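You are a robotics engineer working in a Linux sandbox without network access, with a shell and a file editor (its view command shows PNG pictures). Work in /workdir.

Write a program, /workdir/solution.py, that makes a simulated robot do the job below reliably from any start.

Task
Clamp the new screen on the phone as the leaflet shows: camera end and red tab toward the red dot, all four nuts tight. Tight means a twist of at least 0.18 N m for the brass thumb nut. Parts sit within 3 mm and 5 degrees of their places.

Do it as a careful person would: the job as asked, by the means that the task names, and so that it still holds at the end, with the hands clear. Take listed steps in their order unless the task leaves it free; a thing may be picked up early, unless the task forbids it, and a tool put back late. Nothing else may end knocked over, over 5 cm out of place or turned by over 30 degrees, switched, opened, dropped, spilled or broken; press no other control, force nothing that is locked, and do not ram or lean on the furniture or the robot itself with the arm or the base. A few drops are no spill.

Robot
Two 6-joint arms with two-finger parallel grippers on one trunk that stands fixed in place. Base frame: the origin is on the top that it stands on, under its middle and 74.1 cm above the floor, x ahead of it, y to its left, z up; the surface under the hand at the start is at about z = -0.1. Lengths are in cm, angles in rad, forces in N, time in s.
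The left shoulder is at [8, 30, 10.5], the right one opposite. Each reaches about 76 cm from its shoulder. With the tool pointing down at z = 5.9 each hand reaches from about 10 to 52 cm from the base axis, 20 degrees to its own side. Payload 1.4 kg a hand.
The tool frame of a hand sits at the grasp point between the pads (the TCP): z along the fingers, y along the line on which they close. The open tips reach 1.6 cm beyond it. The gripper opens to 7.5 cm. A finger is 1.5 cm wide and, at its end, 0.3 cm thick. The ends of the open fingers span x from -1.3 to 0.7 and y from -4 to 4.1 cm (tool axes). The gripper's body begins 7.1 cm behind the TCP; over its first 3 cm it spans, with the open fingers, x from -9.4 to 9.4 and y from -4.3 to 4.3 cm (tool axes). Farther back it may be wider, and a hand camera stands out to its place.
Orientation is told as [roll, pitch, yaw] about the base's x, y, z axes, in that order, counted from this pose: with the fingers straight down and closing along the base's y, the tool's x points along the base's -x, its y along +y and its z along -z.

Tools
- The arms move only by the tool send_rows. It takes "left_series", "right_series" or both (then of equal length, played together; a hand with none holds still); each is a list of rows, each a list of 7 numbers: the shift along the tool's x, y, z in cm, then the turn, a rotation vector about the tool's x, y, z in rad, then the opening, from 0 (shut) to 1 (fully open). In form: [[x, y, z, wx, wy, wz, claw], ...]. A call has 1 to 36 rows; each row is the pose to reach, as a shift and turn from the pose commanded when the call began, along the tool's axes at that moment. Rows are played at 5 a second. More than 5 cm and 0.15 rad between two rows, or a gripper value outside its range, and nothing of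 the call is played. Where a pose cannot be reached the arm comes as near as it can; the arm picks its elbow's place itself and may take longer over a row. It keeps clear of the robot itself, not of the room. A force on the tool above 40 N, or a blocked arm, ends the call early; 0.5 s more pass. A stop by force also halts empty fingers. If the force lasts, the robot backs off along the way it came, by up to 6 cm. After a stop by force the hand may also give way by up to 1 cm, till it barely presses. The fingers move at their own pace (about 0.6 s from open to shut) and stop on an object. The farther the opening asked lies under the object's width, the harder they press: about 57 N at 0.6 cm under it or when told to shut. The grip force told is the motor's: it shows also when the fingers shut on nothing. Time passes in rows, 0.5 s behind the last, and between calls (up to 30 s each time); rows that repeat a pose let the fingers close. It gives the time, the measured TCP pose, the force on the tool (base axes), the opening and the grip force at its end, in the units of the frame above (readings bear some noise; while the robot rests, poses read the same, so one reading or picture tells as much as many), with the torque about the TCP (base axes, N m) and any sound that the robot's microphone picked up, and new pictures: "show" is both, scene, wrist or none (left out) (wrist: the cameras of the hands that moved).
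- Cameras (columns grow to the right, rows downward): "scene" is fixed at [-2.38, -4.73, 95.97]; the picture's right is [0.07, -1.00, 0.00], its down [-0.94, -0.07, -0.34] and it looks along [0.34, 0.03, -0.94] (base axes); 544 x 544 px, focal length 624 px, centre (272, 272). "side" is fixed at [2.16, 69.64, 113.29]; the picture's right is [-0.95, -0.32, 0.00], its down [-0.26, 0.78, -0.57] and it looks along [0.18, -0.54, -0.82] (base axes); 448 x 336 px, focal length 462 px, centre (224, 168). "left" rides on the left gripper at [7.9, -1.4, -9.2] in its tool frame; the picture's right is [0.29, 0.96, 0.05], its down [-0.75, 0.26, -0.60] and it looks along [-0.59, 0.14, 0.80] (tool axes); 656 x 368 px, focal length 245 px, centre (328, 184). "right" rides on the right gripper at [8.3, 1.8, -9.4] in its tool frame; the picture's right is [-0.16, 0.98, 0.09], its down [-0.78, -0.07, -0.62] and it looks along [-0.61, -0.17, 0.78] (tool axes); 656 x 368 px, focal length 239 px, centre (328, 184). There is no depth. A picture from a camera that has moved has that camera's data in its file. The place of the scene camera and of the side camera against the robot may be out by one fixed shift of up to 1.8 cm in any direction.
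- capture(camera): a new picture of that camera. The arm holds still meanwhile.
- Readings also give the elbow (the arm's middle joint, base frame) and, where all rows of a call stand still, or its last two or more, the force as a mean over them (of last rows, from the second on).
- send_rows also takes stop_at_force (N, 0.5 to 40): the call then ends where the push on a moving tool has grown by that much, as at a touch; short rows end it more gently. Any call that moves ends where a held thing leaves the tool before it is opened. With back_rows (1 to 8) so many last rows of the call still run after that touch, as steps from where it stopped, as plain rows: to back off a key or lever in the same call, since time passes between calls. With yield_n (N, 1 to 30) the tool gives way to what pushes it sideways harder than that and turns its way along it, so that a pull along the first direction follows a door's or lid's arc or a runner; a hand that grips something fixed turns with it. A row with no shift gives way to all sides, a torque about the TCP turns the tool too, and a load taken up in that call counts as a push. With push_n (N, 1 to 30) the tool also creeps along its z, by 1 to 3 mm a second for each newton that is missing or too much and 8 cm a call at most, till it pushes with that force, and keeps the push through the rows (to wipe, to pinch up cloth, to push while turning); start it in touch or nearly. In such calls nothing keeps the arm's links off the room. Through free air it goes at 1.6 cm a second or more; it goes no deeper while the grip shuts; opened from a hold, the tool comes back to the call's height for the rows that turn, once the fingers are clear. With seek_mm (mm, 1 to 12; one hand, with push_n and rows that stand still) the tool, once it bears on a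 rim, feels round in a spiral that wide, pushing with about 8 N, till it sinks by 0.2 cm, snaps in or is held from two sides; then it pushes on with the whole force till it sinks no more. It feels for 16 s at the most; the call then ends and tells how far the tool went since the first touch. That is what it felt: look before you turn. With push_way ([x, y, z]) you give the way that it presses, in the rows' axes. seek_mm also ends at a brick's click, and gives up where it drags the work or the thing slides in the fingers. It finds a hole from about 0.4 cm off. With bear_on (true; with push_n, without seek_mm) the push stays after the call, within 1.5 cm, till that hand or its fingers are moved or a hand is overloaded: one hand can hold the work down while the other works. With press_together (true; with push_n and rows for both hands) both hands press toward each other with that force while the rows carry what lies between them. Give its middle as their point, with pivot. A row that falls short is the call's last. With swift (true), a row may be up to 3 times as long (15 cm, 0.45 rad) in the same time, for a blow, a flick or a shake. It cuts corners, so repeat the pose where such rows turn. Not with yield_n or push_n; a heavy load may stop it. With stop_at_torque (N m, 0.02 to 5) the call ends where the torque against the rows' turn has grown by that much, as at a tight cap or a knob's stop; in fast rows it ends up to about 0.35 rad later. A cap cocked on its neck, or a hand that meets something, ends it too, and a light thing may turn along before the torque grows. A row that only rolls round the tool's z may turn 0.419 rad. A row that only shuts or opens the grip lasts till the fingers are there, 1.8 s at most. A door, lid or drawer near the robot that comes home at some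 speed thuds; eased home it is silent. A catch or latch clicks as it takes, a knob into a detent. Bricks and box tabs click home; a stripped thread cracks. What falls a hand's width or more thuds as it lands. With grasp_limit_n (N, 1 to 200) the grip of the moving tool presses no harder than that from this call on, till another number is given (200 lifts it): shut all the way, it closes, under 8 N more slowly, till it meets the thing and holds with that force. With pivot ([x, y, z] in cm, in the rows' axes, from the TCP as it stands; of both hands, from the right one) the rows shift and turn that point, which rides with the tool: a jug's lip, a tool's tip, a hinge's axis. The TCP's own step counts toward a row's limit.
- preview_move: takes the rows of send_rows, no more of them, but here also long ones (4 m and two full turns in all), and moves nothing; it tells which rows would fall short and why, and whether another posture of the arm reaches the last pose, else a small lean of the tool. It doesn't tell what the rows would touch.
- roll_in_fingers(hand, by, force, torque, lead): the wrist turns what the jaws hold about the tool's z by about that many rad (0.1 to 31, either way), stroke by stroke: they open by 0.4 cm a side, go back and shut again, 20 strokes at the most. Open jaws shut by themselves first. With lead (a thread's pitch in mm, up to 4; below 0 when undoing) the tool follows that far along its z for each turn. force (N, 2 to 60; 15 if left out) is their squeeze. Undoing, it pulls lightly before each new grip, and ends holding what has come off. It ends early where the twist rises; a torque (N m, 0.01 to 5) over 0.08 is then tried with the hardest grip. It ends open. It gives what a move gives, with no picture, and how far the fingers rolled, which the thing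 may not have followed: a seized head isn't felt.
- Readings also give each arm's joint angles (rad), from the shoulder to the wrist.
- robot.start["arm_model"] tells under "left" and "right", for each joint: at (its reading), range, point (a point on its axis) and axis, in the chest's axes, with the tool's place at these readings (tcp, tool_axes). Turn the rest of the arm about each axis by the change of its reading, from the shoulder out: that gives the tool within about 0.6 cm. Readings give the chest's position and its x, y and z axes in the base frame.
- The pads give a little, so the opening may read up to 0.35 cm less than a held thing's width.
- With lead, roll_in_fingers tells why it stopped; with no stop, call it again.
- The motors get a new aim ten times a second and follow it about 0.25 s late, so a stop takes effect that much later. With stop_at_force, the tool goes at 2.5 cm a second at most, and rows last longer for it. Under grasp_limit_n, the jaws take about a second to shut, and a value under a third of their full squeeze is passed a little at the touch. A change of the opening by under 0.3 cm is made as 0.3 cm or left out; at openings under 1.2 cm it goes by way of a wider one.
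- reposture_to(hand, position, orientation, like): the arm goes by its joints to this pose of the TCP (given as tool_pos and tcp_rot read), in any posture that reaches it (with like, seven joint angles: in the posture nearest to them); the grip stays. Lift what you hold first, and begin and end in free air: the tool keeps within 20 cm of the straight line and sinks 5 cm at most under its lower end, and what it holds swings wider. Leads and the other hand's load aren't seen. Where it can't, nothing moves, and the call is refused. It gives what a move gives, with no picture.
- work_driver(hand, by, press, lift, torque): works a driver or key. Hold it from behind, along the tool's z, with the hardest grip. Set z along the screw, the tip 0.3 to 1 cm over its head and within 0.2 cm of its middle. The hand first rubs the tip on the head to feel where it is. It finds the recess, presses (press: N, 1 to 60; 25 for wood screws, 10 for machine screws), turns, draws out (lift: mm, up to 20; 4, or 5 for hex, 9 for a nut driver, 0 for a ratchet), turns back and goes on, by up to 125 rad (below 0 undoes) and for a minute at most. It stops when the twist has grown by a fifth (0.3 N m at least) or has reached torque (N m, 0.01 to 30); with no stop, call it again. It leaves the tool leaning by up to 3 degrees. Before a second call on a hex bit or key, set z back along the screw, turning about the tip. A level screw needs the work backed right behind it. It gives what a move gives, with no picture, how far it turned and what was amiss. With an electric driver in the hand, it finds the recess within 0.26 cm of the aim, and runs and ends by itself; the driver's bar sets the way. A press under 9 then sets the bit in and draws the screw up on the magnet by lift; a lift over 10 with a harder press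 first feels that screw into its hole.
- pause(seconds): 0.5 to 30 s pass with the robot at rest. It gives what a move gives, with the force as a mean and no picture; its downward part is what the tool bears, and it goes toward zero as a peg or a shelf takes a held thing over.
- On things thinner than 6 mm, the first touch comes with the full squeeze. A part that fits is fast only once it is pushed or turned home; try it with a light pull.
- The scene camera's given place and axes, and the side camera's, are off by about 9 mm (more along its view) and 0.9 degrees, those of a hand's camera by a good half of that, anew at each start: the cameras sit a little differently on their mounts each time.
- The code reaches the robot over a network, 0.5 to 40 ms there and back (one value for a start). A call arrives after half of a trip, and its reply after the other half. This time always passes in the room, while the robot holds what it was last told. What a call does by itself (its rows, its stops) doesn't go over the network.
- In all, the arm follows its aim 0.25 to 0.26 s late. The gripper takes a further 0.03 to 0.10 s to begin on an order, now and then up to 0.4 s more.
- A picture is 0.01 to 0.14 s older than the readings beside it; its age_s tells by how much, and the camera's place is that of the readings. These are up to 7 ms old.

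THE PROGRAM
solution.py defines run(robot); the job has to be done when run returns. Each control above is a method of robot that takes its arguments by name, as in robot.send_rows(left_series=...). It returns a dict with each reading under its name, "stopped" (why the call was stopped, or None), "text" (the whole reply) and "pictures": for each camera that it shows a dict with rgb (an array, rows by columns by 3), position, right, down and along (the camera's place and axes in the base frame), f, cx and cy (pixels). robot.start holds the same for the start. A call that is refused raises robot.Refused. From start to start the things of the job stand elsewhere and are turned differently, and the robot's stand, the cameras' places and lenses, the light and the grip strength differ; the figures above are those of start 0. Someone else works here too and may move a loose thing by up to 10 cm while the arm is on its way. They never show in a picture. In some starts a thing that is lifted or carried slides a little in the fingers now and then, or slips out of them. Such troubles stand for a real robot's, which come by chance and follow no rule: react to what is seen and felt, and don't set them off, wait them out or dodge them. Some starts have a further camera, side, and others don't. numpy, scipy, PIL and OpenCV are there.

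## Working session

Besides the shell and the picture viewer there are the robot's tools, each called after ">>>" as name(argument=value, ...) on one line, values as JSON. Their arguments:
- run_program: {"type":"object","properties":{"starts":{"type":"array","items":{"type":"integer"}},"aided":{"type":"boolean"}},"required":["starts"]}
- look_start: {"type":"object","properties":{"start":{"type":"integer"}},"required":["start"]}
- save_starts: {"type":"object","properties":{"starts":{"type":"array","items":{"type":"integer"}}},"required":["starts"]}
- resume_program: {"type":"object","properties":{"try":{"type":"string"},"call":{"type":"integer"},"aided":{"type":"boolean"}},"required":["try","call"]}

Start 0 reads:
t: 0.0
left_tool_pos: [39.79, 29.22, 11.26]
left_tcp_rot: [-0.017, 0.009, 0.005]
left_ft_force: [-0.1, 0.4, -0.3]
left_torque: [-0.02, -0.03, 0.0]
left_gripper_width: 7.51
left_grasp_force: 0.0
left_joint angles: [0.014, 0.438, 0.0, 1.34, 1.374, 1.553, 0.019]
left_elbow: [19.18, 29.81, 34.4]
right_tool_pos: [39.85, -29.25, 12.05]
right_tcp_rot: [0.014, 0.021, -0.007]
right_ft_force: [0.1, -0.8, -0.7]
right_torque: [0.0, 0.01, 0.01]
right_gripper_width: 7.51
right_grasp_force: 0.0
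right_joint angles: [0.012, 0.454, 0.0, 1.286, 1.421, 1.555, 0.019]
right_elbow: [19.63, -29.81, 34.22]
chest position: [0.01, -0.02, 10.5]
chest axes: [[1.0, 0.0, 0.0], [0.0, 1.0, 0.0], [0.0, 0.0, 1.0]]
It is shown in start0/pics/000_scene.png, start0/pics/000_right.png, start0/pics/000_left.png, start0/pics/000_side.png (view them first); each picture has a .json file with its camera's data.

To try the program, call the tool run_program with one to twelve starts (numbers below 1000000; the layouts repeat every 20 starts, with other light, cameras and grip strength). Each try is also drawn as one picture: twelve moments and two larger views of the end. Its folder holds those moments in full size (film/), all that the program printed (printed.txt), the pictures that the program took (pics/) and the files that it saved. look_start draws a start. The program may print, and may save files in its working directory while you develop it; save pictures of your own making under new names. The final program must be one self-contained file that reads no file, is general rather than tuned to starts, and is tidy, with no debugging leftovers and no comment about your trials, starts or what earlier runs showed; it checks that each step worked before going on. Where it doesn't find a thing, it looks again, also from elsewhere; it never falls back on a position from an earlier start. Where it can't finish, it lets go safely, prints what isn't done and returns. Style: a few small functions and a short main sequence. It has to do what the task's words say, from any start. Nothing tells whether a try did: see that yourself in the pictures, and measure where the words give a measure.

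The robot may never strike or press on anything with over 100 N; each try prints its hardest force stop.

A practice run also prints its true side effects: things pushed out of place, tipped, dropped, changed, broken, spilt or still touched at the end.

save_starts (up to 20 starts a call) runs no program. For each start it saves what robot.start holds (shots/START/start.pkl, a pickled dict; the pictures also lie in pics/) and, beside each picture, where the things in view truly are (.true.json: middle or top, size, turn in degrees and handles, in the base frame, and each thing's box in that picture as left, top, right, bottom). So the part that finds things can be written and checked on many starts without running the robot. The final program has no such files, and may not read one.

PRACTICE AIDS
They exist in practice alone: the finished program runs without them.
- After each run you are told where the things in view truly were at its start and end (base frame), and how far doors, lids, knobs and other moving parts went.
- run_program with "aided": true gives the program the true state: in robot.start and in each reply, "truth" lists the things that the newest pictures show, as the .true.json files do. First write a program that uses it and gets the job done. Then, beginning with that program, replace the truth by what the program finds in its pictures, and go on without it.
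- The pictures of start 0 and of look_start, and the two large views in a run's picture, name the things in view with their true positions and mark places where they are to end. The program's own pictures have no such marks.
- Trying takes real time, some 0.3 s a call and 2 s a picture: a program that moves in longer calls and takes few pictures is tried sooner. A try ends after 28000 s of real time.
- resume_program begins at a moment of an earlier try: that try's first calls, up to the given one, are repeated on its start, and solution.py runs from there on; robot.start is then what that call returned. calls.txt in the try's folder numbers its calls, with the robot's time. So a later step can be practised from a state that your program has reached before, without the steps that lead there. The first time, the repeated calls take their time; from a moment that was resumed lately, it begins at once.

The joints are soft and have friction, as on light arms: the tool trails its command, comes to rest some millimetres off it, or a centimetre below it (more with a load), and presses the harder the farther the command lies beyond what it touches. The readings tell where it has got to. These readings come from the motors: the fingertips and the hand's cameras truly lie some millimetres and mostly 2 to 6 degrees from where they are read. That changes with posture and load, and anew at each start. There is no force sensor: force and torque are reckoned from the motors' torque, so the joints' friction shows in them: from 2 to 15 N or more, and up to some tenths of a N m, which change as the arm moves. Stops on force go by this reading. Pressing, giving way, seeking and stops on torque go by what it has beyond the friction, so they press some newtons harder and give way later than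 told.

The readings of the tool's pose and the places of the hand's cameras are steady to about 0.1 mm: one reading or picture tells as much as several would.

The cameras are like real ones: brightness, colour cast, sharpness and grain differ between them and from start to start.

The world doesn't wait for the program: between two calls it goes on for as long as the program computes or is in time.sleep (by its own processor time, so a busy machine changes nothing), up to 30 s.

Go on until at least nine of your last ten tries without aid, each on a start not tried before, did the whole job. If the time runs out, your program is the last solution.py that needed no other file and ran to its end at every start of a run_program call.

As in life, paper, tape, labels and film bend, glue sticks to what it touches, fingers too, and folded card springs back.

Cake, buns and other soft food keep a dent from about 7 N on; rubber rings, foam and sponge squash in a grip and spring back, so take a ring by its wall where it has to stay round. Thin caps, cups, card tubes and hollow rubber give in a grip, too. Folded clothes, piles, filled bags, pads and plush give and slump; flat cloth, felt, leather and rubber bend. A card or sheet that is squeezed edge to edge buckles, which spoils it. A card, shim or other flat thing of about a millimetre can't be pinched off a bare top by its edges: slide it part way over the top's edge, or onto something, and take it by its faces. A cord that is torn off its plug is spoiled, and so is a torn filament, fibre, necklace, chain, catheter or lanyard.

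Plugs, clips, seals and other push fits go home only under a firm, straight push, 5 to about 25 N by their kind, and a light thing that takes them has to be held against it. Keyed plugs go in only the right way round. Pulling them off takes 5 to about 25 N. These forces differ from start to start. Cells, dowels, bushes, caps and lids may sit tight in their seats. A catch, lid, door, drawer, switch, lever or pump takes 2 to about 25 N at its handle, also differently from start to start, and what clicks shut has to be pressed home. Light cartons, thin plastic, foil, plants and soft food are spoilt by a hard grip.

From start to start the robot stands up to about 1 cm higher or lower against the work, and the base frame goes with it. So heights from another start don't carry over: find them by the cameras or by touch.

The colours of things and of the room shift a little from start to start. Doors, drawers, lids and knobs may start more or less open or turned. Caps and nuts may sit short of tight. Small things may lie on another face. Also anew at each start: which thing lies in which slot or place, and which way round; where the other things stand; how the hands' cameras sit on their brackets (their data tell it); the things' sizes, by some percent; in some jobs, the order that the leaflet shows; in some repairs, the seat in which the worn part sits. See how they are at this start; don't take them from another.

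```bash
cd /workdir; ls -laR . | head -50; cat start0/pics/*.json; nproc; free -g
```

```text
.:
total 16
drwxr-xr-x  4 agent agent 4096 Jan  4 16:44 .
drwxr-xr-x 22 root  root  4096 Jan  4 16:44 ..
drwxr-xr-x  2 agent agent 4096 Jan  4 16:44 pics
drwxr-xr-x  3 agent agent 4096 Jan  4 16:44 start0

./pics:
total 8
drwxr-xr-x 2 agent agent 4096 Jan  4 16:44 .
drwxr-xr-x 4 agent agent 4096 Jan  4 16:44 ..

./start0:
total 12
drwxr-xr-x 3 agent agent 4096 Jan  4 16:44 .
drwxr-xr-x 4 agent agent 4096 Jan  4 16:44 ..
drwxr-xr-x 2 agent agent 4096 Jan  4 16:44 pics

./start0/pics:
total 1380
drwxr-xr-x 2 agent agent   4096 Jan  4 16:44 .
drwxr-xr-x 3 agent agent   4096 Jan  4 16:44 ..
-rw-r--r-- 1 agent agent    195 Jan  1  1970 000_left.json
-rw-r--r-- 1 agent agent 334393 Jan  1  1970 000_left.png
-rw-r--r-- 1 agent agent    196 Jan  1  1970 000_right.json
-rw-r--r-- 1 agent agent 356343 Jan  1  1970 000_right.png
-rw-r--r-- 1 agent agent    192 Jan  1  1970 000_scene.json
-rw-r--r-- 1 agent agent 446274 Jan  1  1970 000_scene.png
-rw-r--r-- 1 agent agent    196 Jan  1  1970 000_side.json
-rw-r--r-- 1 agent agent 247280 Jan  1  1970 000_side.png
{"position": [31.98, 27.96, 20.48], "right": [-0.295, 0.9536, -0.0599], "down": [0.7585, 0.2718, 0.5923], "along": [0.5811, 0.1293, -0.8035], "f": 245.3, "cx": 328.0, "cy": 184.0, "age_s": 0.013}{"position": [31.77, -27.5, 21.77], "right": [0.1694, 0.9824, -0.0777], "down": [0.7905, -0.0884, 0.606], "along": [0.5885, -0.1641, -0.7917], "f": 239.0, "cx": 328.0, "cy": 184.0, "age_s": 0.034}{"position": [-2.38, -4.73, 95.97], "right": [0.0741, -0.9972, 0.0], "down": [-0.9364, -0.0696, -0.344], "along": [0.343, 0.0255, -0.939], "f": 624.0, "cx": 272.0, "cy": 272.0, "age_s": 0.068}{"position": [2.16, 69.64, 113.29], "right": [-0.9487, -0.3161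, 0.0], "down": [-0.2605, 0.7816, -0.5668], "along": [0.1792, -0.5377, -0.8239], "f": 461.6, "cx": 224.0, "cy": 168.0, "age_s": 0.092}2
               total        used        free      shared  buff/cache   available
Mem:               3           0           3           0           0           3
Swap:              0           0           0
```

View /workdir/start0/pics/000_scene.png

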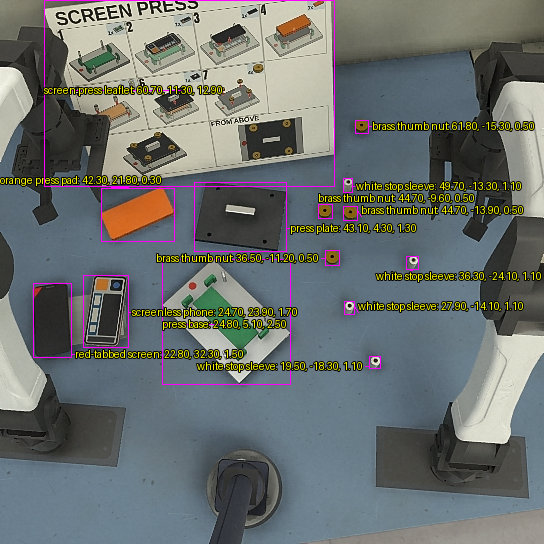

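View /workdir/start0/pics/000_right.png

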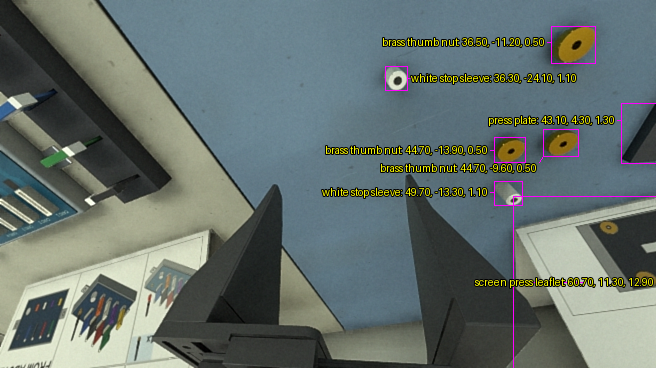

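View /workdir/start0/pics/000_left.png

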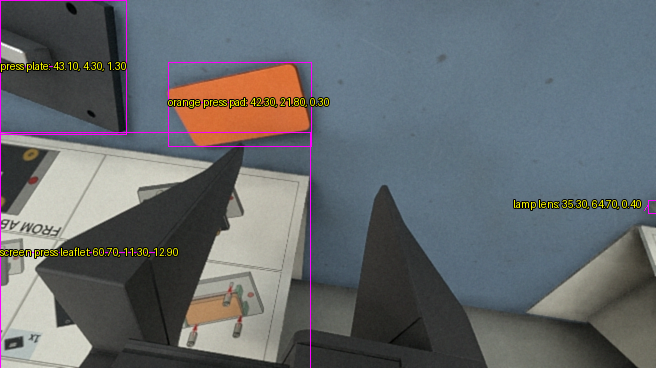

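View /workdir/start0/pics/000_side.png

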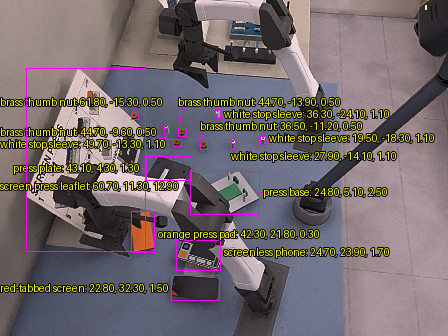

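>>> save_starts(starts=[0,1,2,3,4,5,6,7,8,9,10,11,12,13,14,15,16,17,18,19])

```text
shots/0: start.pkl, pics/000_scene.true.json, pics/000_right.true.json, pics/000_left.true.json, pics/000_side.true.json
shots/1: start.pkl, pics/000_scene.true.json, pics/000_right.true.json, pics/000_left.true.json, pics/000_side.true.json
shots/2: start.pkl, pics/000_scene.true.json, pics/000_right.true.json, pics/000_left.true.json, pics/000_side.true.json
shots/3: start.pkl, pics/000_scene.true.json, pics/000_right.true.json, pics/000_left.true.json, pics/000_side.true.json
shots/4: start.pkl, pics/000_scene.true.json, pics/000_right.true.json, pics/000_left.true.json, pics/000_side.true.json
shots/5: start.pkl, pics/000_scene.true.json, pics/000_right.true.json, pics/000_left.true.json, pics/000_side.true.json
shots/6: start.pkl, pics/000_scene.true.json, pics/000_right.true.json, pics/000_left.true.json, pics/000_side.true.json
shots/7: start.pkl, pics/000_scene.true.json, pics/000_right.true.json, pics/000_left.true.json, pics/000_side.true.json
shots/8: start.pkl, pics/000_scene.true.json, pics/000_right.true.json, pics/000_left.true.json, pics/000_side.true.json
shots/9: start.pkl, pics/000_scene.true.json, pics/000_right.true.json, pics/000_left.true.json, pics/000_side.true.json
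shots/10: start.pkl, pics/000_scene.true.json, pics/000_right.true.json, pics/000_left.true.json, pics/000_side.true.json
shots/11: start.pkl, pics/000_scene.true.json, pics/000_right.true.json, pics/000_left.true.json, pics/000_side.true.json
shots/12: start.pkl, pics/000_scene.true.json, pics/000_right.true.json, pics/000_left.true.json, pics/000_side.true.json
shots/13: start.pkl, pics/000_scene.true.json, pics/000_right.true.json, pics/000_left.true.json, pics/000_side.true.json
shots/14: start.pkl, pics/000_scene.true.json, pics/000_right.true.json, pics/000_left.true.json, pics/000_side.true.json
shots/15: start.pkl, pics/000_scene.true.json, pics/000_right.true.json, pics/000_left.true.json, pics/000_side.true.json
shots/16: start.pkl, pics/000_scene.true.json, pics/000_right.true.json, pics/000_left.true.json, pics/000_side.true.json
shots/17: start.pkl, pics/000_scene.true.json, pics/000_right.true.json, pics/000_left.true.json, pics/000_side.true.json
shots/18: start.pkl, pics/000_scene.true.json, pics/000_right.true.json, pics/000_left.true.json, pics/000_side.true.json
shots/19: start.pkl, pics/000_scene.true.json, pics/000_right.true.json, pics/000_left.true.json, pics/000_side.true.json
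```

>>> look_start(start=1)

```text
t: 0.0
left_tool_pos: [39.79, 29.28, 11.28]
left_tcp_rot: [-0.014, 0.011, 0.005]
left_ft_force: [-0.2, -0.2, 0.2]
left_torque: [-0.02, -0.03, -0.01]
left_gripper_width: 7.5
left_grasp_force: 0.0
left_joint angles: [0.012, 0.438, 0.0, 1.339, 1.374, 1.557, 0.017]
left_elbow: [19.2, 29.8, 34.38]
right_tool_pos: [39.81, -29.34, 12.06]
right_tcp_rot: [0.01, 0.021, -0.004]
right_ft_force: [0.4, -0.4, 0.1]
right_torque: [0.01, 0.0, 0.0]
right_gripper_width: 7.5
right_grasp_force: 0.1
right_joint angles: [0.012, 0.454, 0.0, 1.288, 1.422, 1.56, 0.016]
right_elbow: [19.6, -29.81, 34.2]
chest position: [0.01, -0.01, 10.49]
chest axes: [[1.0, 0.0, 0.0], [0.0, 1.0, 0.0], [0.0, 0.0, 1.0]]
pictures: runs/002_start1/pics/000_scene.png, runs/002_start1/pics/000_right.png, runs/002_start1/pics/000_left.png, runs/002_start1/pics/000_side.png
```

```bash
cd /workdir; cat shots/0/pics/000_scene.true.json; echo; ls shots/0 shots/0/pics; python3 -c "
import pickle
d=pickle.load(open('shots/0/start.pkl','rb'))
for k,v in d.items():
    if k=='pictures':
        for c,p in v.items(): print(c,{a:(b if a!='rgb' else b.shape) for a,b in p.items()})
    else: print(k,repr(v))
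"; python3 -c "import cv2,scipy,numpy,sys;print(cv2.__version__,scipy.__version__,numpy.__version__,sys.version)"; pip list 2>/dev/null
```

```text
{"time_s": 0.0, "things": [{"name": "press base", "centre": [24.8, 5.1, 2.5], "size": [17.6, 11.1, 5.3], "yaw": -131.0, "tilt": 0, "foot_top_z": [-0.1, 5.2], "box": [162, 259, 290, 384]}, {"name": "screenless phone", "centre": [24.7, 23.9, 1.7], "size": [11.5, 5.5, 0.6], "yaw": -179.0, "tilt": 0, "foot_top_z": [1.4, 2.0], "box": [83, 275, 128, 347]}, {"name": "red-tabbed screen", "centre": [22.8, 32.3, 1.5], "size": [11.5, 5.5, 0.2], "yaw": -166.0, "tilt": 0, "foot_top_z": [1.4, 1.6], "box": [33, 283, 71, 357]}, {"name": "orange press pad", "centre": [42.3, 21.8, 0.3], "size": [11.4, 5.4, 0.9], "yaw": -59.0, "tilt": 0, "foot_top_z": [-0.1, 0.8], "box": [101, 188, 174, 241]}, {"name": "press plate", "centre": [43.1, 4.3, 1.3], "size": [13.9, 10.8, 3.0], "yaw": -94.0, "tilt": 0, "foot_top_z": [-0.1, 2.8], "box": [194, 182, 286, 251]}, {"name": "white stop sleeve", "centre": [19.5, -18.3, 1.1], "size": [1.4, 1.4, 2.4], "yaw": 99.0, "tilt": 0, "foot_top_z": [-0.1, 2.3], "box": [369, 356, 380, 368]}, {"name": "white stop sleeve", "centre": [36.3, -24.1, 1.1], "size": [1.4, 1.4, 2.4], "yaw": 125.0, "tilt": 0, "foot_top_z": [-0.1, 2.3], "box": [406, 256, 418, 269]}, {"name": "white stop sleeve", "centre": [27.9, -14.1, 1.1], "size": [1.4, 1.4, 2.4], "yaw": -25.0, "tilt": 0, "foot_top_z": [-0.1, 2.3], "box": [344, 301, 354, 314]}, {"name": "white stop sleeve", "centre": [49.7, -13.3, 1.1], "size": [1.4, 1.4, 2.4], "yaw": 177.0, "tilt": 0, "foot_top_z": [-0.1, 2.3], "box": [343, 178, 352, 192]}, {"name": "brass thumb nut", "centre": [36.5, -11.2, 0.5], "size": [2.3, 2.3, 1.2], "yaw": 141.0, "tilt": 0, "foot_top_z": [-0.1, 1.1], "box":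 [325, 250, 339, 265]}, {"name": "brass thumb nut", "centre": [44.7, -13.9, 0.5], "size": [2.3, 2.3, 1.2], "yaw": 37.0, "tilt": 0, "foot_top_z": [-0.1, 1.1], "box": [343, 206, 357, 220]}, {"name": "brass thumb nut", "centre": [61.8, -15.3, 0.5], "size": [2.3, 2.3, 1.2], "yaw": 41.0, "tilt": 0, "foot_top_z": [-0.1, 1.1], "box": [355, 120, 368, 133]}, {"name": "brass thumb nut", "centre": [44.7, -9.6, 0.5], "size": [2.3, 2.3, 1.2], "yaw": 28.0, "tilt": 0, "foot_top_z": [-0.1, 1.1], "box": [318, 204, 332, 218]}, {"name": "screen press leaflet", "centre": [60.7, 11.3, 12.9], "size": [41.2, 18.9, 26.0], "yaw": -77.0, "tilt": 0, "foot_top_z": [-0.1, 25.9], "box": [44, 0, 334, 186]}, {"name": "lamp lens", "centre": [35.3, 64.7, 0.4], "size": [7.3, 3.8, 1.0], "yaw": -79.0, "tilt": 0, "foot_top_z": [-0.1, 0.9]}]}
shots/0:
pics
start.pkl

shots/0/pics:
000_left.json
000_left.png
000_left.true.json
000_right.json
000_right.png
000_right.true.json
000_scene.json
000_scene.png
000_scene.true.json
000_side.json
000_side.png
000_side.true.json
stopped None
text 't: 0.0\nleft_tool_pos: [39.79, 29.22, 11.26]\nleft_tcp_rot: [-0.017, 0.009, 0.005]\nleft_ft_force: [-0.1, 0.4, -0.3]\nleft_torque: [-0.02, -0.03, 0.0]\nleft_gripper_width: 7.51\nleft_grasp_force: 0.0\nleft_joint angles: [0.014, 0.438, 0.0, 1.34, 1.374, 1.553, 0.019]\nleft_elbow: [19.18, 29.81, 34.4]\nright_tool_pos: [39.85, -29.25, 12.05]\nright_tcp_rot: [0.014, 0.021, -0.007]\nright_ft_force: [0.1, -0.8, -0.7]\nright_torque: [0.0, 0.01, 0.01]\nright_gripper_width: 7.51\nright_grasp_force: 0.0\nright_joint angles: [0.012, 0.454, 0.0, 1.286, 1.421, 1.555, 0.019]\nright_elbow: [19.63, -29.81, 34.22]\nchest position: [0.01, -0.02, 10.5]\nchest axes: [[1.0, 0.0, 0.0], [0.0, 1.0, 0.0], [0.0, 0.0, 1.0]]'
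t 0.0
left_tool_pos [39.79, 29.22, 11.26]
left_tcp_rot [-0.017, 0.009, 0.005]
left_ft_force [-0.1, 0.4, -0.3]
left_torque [-0.02, -0.03, 0.0]
left_gripper_width 7.51
left_grasp_force 0.0
left_joint angles [0.014, 0.438, 0.0, 1.34, 1.374, 1.553, 0.019]
left_elbow [19.18, 29.81, 34.4]
right_tool_pos [39.85, -29.25, 12.05]
right_tcp_rot [0.014, 0.021, -0.007]
right_ft_force [0.1, -0.8, -0.7]
right_torque [0.0, 0.01, 0.01]
right_gripper_width 7.51
right_grasp_force 0.0
right_joint angles [0.012, 0.454, 0.0, 1.286, 1.421, 1.555, 0.019]
right_elbow [19.63, -29.81, 34.22]
chest position [0.01, -0.02, 10.5]
chest axes [[1.0, 0.0, 0.0], [0.0, 1.0, 0.0], [0.0, 0.0, 1.0]]
scene {'position': array([-2.38, -4.73, 95.97]), 'right': array([ 0.0741, -0.9972,  0.    ]), 'down': array([-0.9364, -0.0696, -0.344 ]), 'along': array([ 0.343 ,  0.0255, -0.939 ]), 'f': 624.0, 'cx': 272.0, 'cy': 272.0, 'age_s': 0.068, 'rgb': (544, 544, 3)}
right {'position': array([ 31.77, -27.5 ,  21.77]), 'right': array([ 0.1694,  0.9824, -0.0777]), 'down': array([ 0.7905, -0.0884,  0.606 ]), 'along': array([ 0.5885, -0.1641, -0.7917]), 'f': 239.0, 'cx': 328.0, 'cy': 184.0, 'age_s': 0.034, 'rgb': (368, 656, 3)}
left {'position': array([31.98, 27.96, 20.48]), 'right': array([-0.295 ,  0.9536, -0.0599]), 'down': array([0.7585, 0.2718, 0.5923]), 'along': array([ 0.5811,  0.1293, -0.8035]), 'f': 245.3, 'cx': 328.0, 'cy': 184.0, 'age_s': 0.013, 'rgb': (368, 656, 3)}
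side {'position': array([  2.16,  69.64, 113.29]), 'right': array([-0.9487, -0.3161,  0.    ]), 'down': array([-0.2605,  0.7816, -0.5668]), 'along': array([ 0.1792, -0.5377, -0.8239]), 'f': 461.6, 'cx': 224.0, 'cy': 168.0, 'age_s': 0.092, 'rgb': (336, 448, 3)}
arm_model {'left': {'at': [0.01326, 0.43773, 0.0, 1.33989, 1.37305, 1.55387, 0.0192], 'range': [[-2.58309, 3.01942], [-1.53589, 2.05949], [0.0, 0.0], [0.03491, 3.05433], [-1.53589, 1.53589], [0.03491, 3.10669], [-2.05949, 2.05949]], 'point': [[6.0, 30.0, -4.09], [8.0, 29.97, 0.0], [8.0, 29.97, 0.0], [19.19, 29.82, 23.91], [44.4, 29.49, 24.76], [48.28, 29.44, 17.32], [44.3, 29.43, 13.83]], 'axis': [[0.0, 0.0, -1.0], [0.0132, 0.9999, 0.0], [0.0, 0.0, 0.0], [0.0132, 0.9999, 0.0], [0.0132, 0.9999, 0.0], [0.9999, -0.0132, -0.0091], [0.0093, 0.0168, 0.9998]], 'slides': [False, False, False, False, False, False, False], 'tcp': [39.78, 29.19, 0.77], 'tool_axes': [[-0.9999, -0.0059, 0.0094], [-0.006, 0.9998, -0.0167], [-0.0093, -0.0168, -0.9998]]}, 'right': {'at': [0.01257, 0.45396, 0.0, 1.28701, 1.42105, 1.55579, 0.0199], 'range': [[-2.58309, 3.01942], [-1.53589, 2.05949], [0.0, 0.0], [0.03491, 3.05433], [-1.53589, 1.53589], [0.03491, 3.10669], [-2.05949, 2.05949]], 'point': [[6.0, -30.0, -4.09], [8.0, -29.97, 0.0], [8.0, -29.97, 0.0], [19.58, -29.83, 23.73], [44.74, -29.51, 25.49], [48.53, -29.47, 18.01], [44.51, -29.47, 14.56]], 'axis': [[0.0, 0.0, 1.0], [-0.0125, 0.9999, 0.0], [0.0, 0.0, 0.0], [-0.0125, 0.9999, 0.0], [-0.0125, 0.9999, 0.0], [-0.9997, -0.0125, 0.0205], [-0.0207, 0.0147, -0.9997]], 'slides': [False, False, False, False, False, False, False], 'tcp': [39.84, -29.24, 1.56], 'tool_axes': [[-0.9998, 0.0075, 0.0208], [0.0078, 0.9999, 0.0145], [-0.0207, 0.0147, -0.9997]]}}
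4.12.0 1.16.1 2.3.5 3.13.15 (main, Aug  5 2026, 12:25:43) [GCC 15.3.0]
```

```bash
cd /workdir; mkdir -p v; python3 -c "
from PIL import Image
for g in range(5):
    im=Image.new('RGB',(1632,1632))
    for i in range(4):
        a=Image.open(f'shots/{g*4+i}/pics/000_scene.png').resize((816,816),Image.LANCZOS)
        im.paste(a,((i%2)*816,(i//2)*816))
    im.save(f'v/g{g}.png')
a=Image.open('shots/0/pics/000_scene.png').crop((40,0,340,190)).resize((1500,950),Image.LANCZOS);a.save('v/leaf.png')
"
```

```text
(no output)
```

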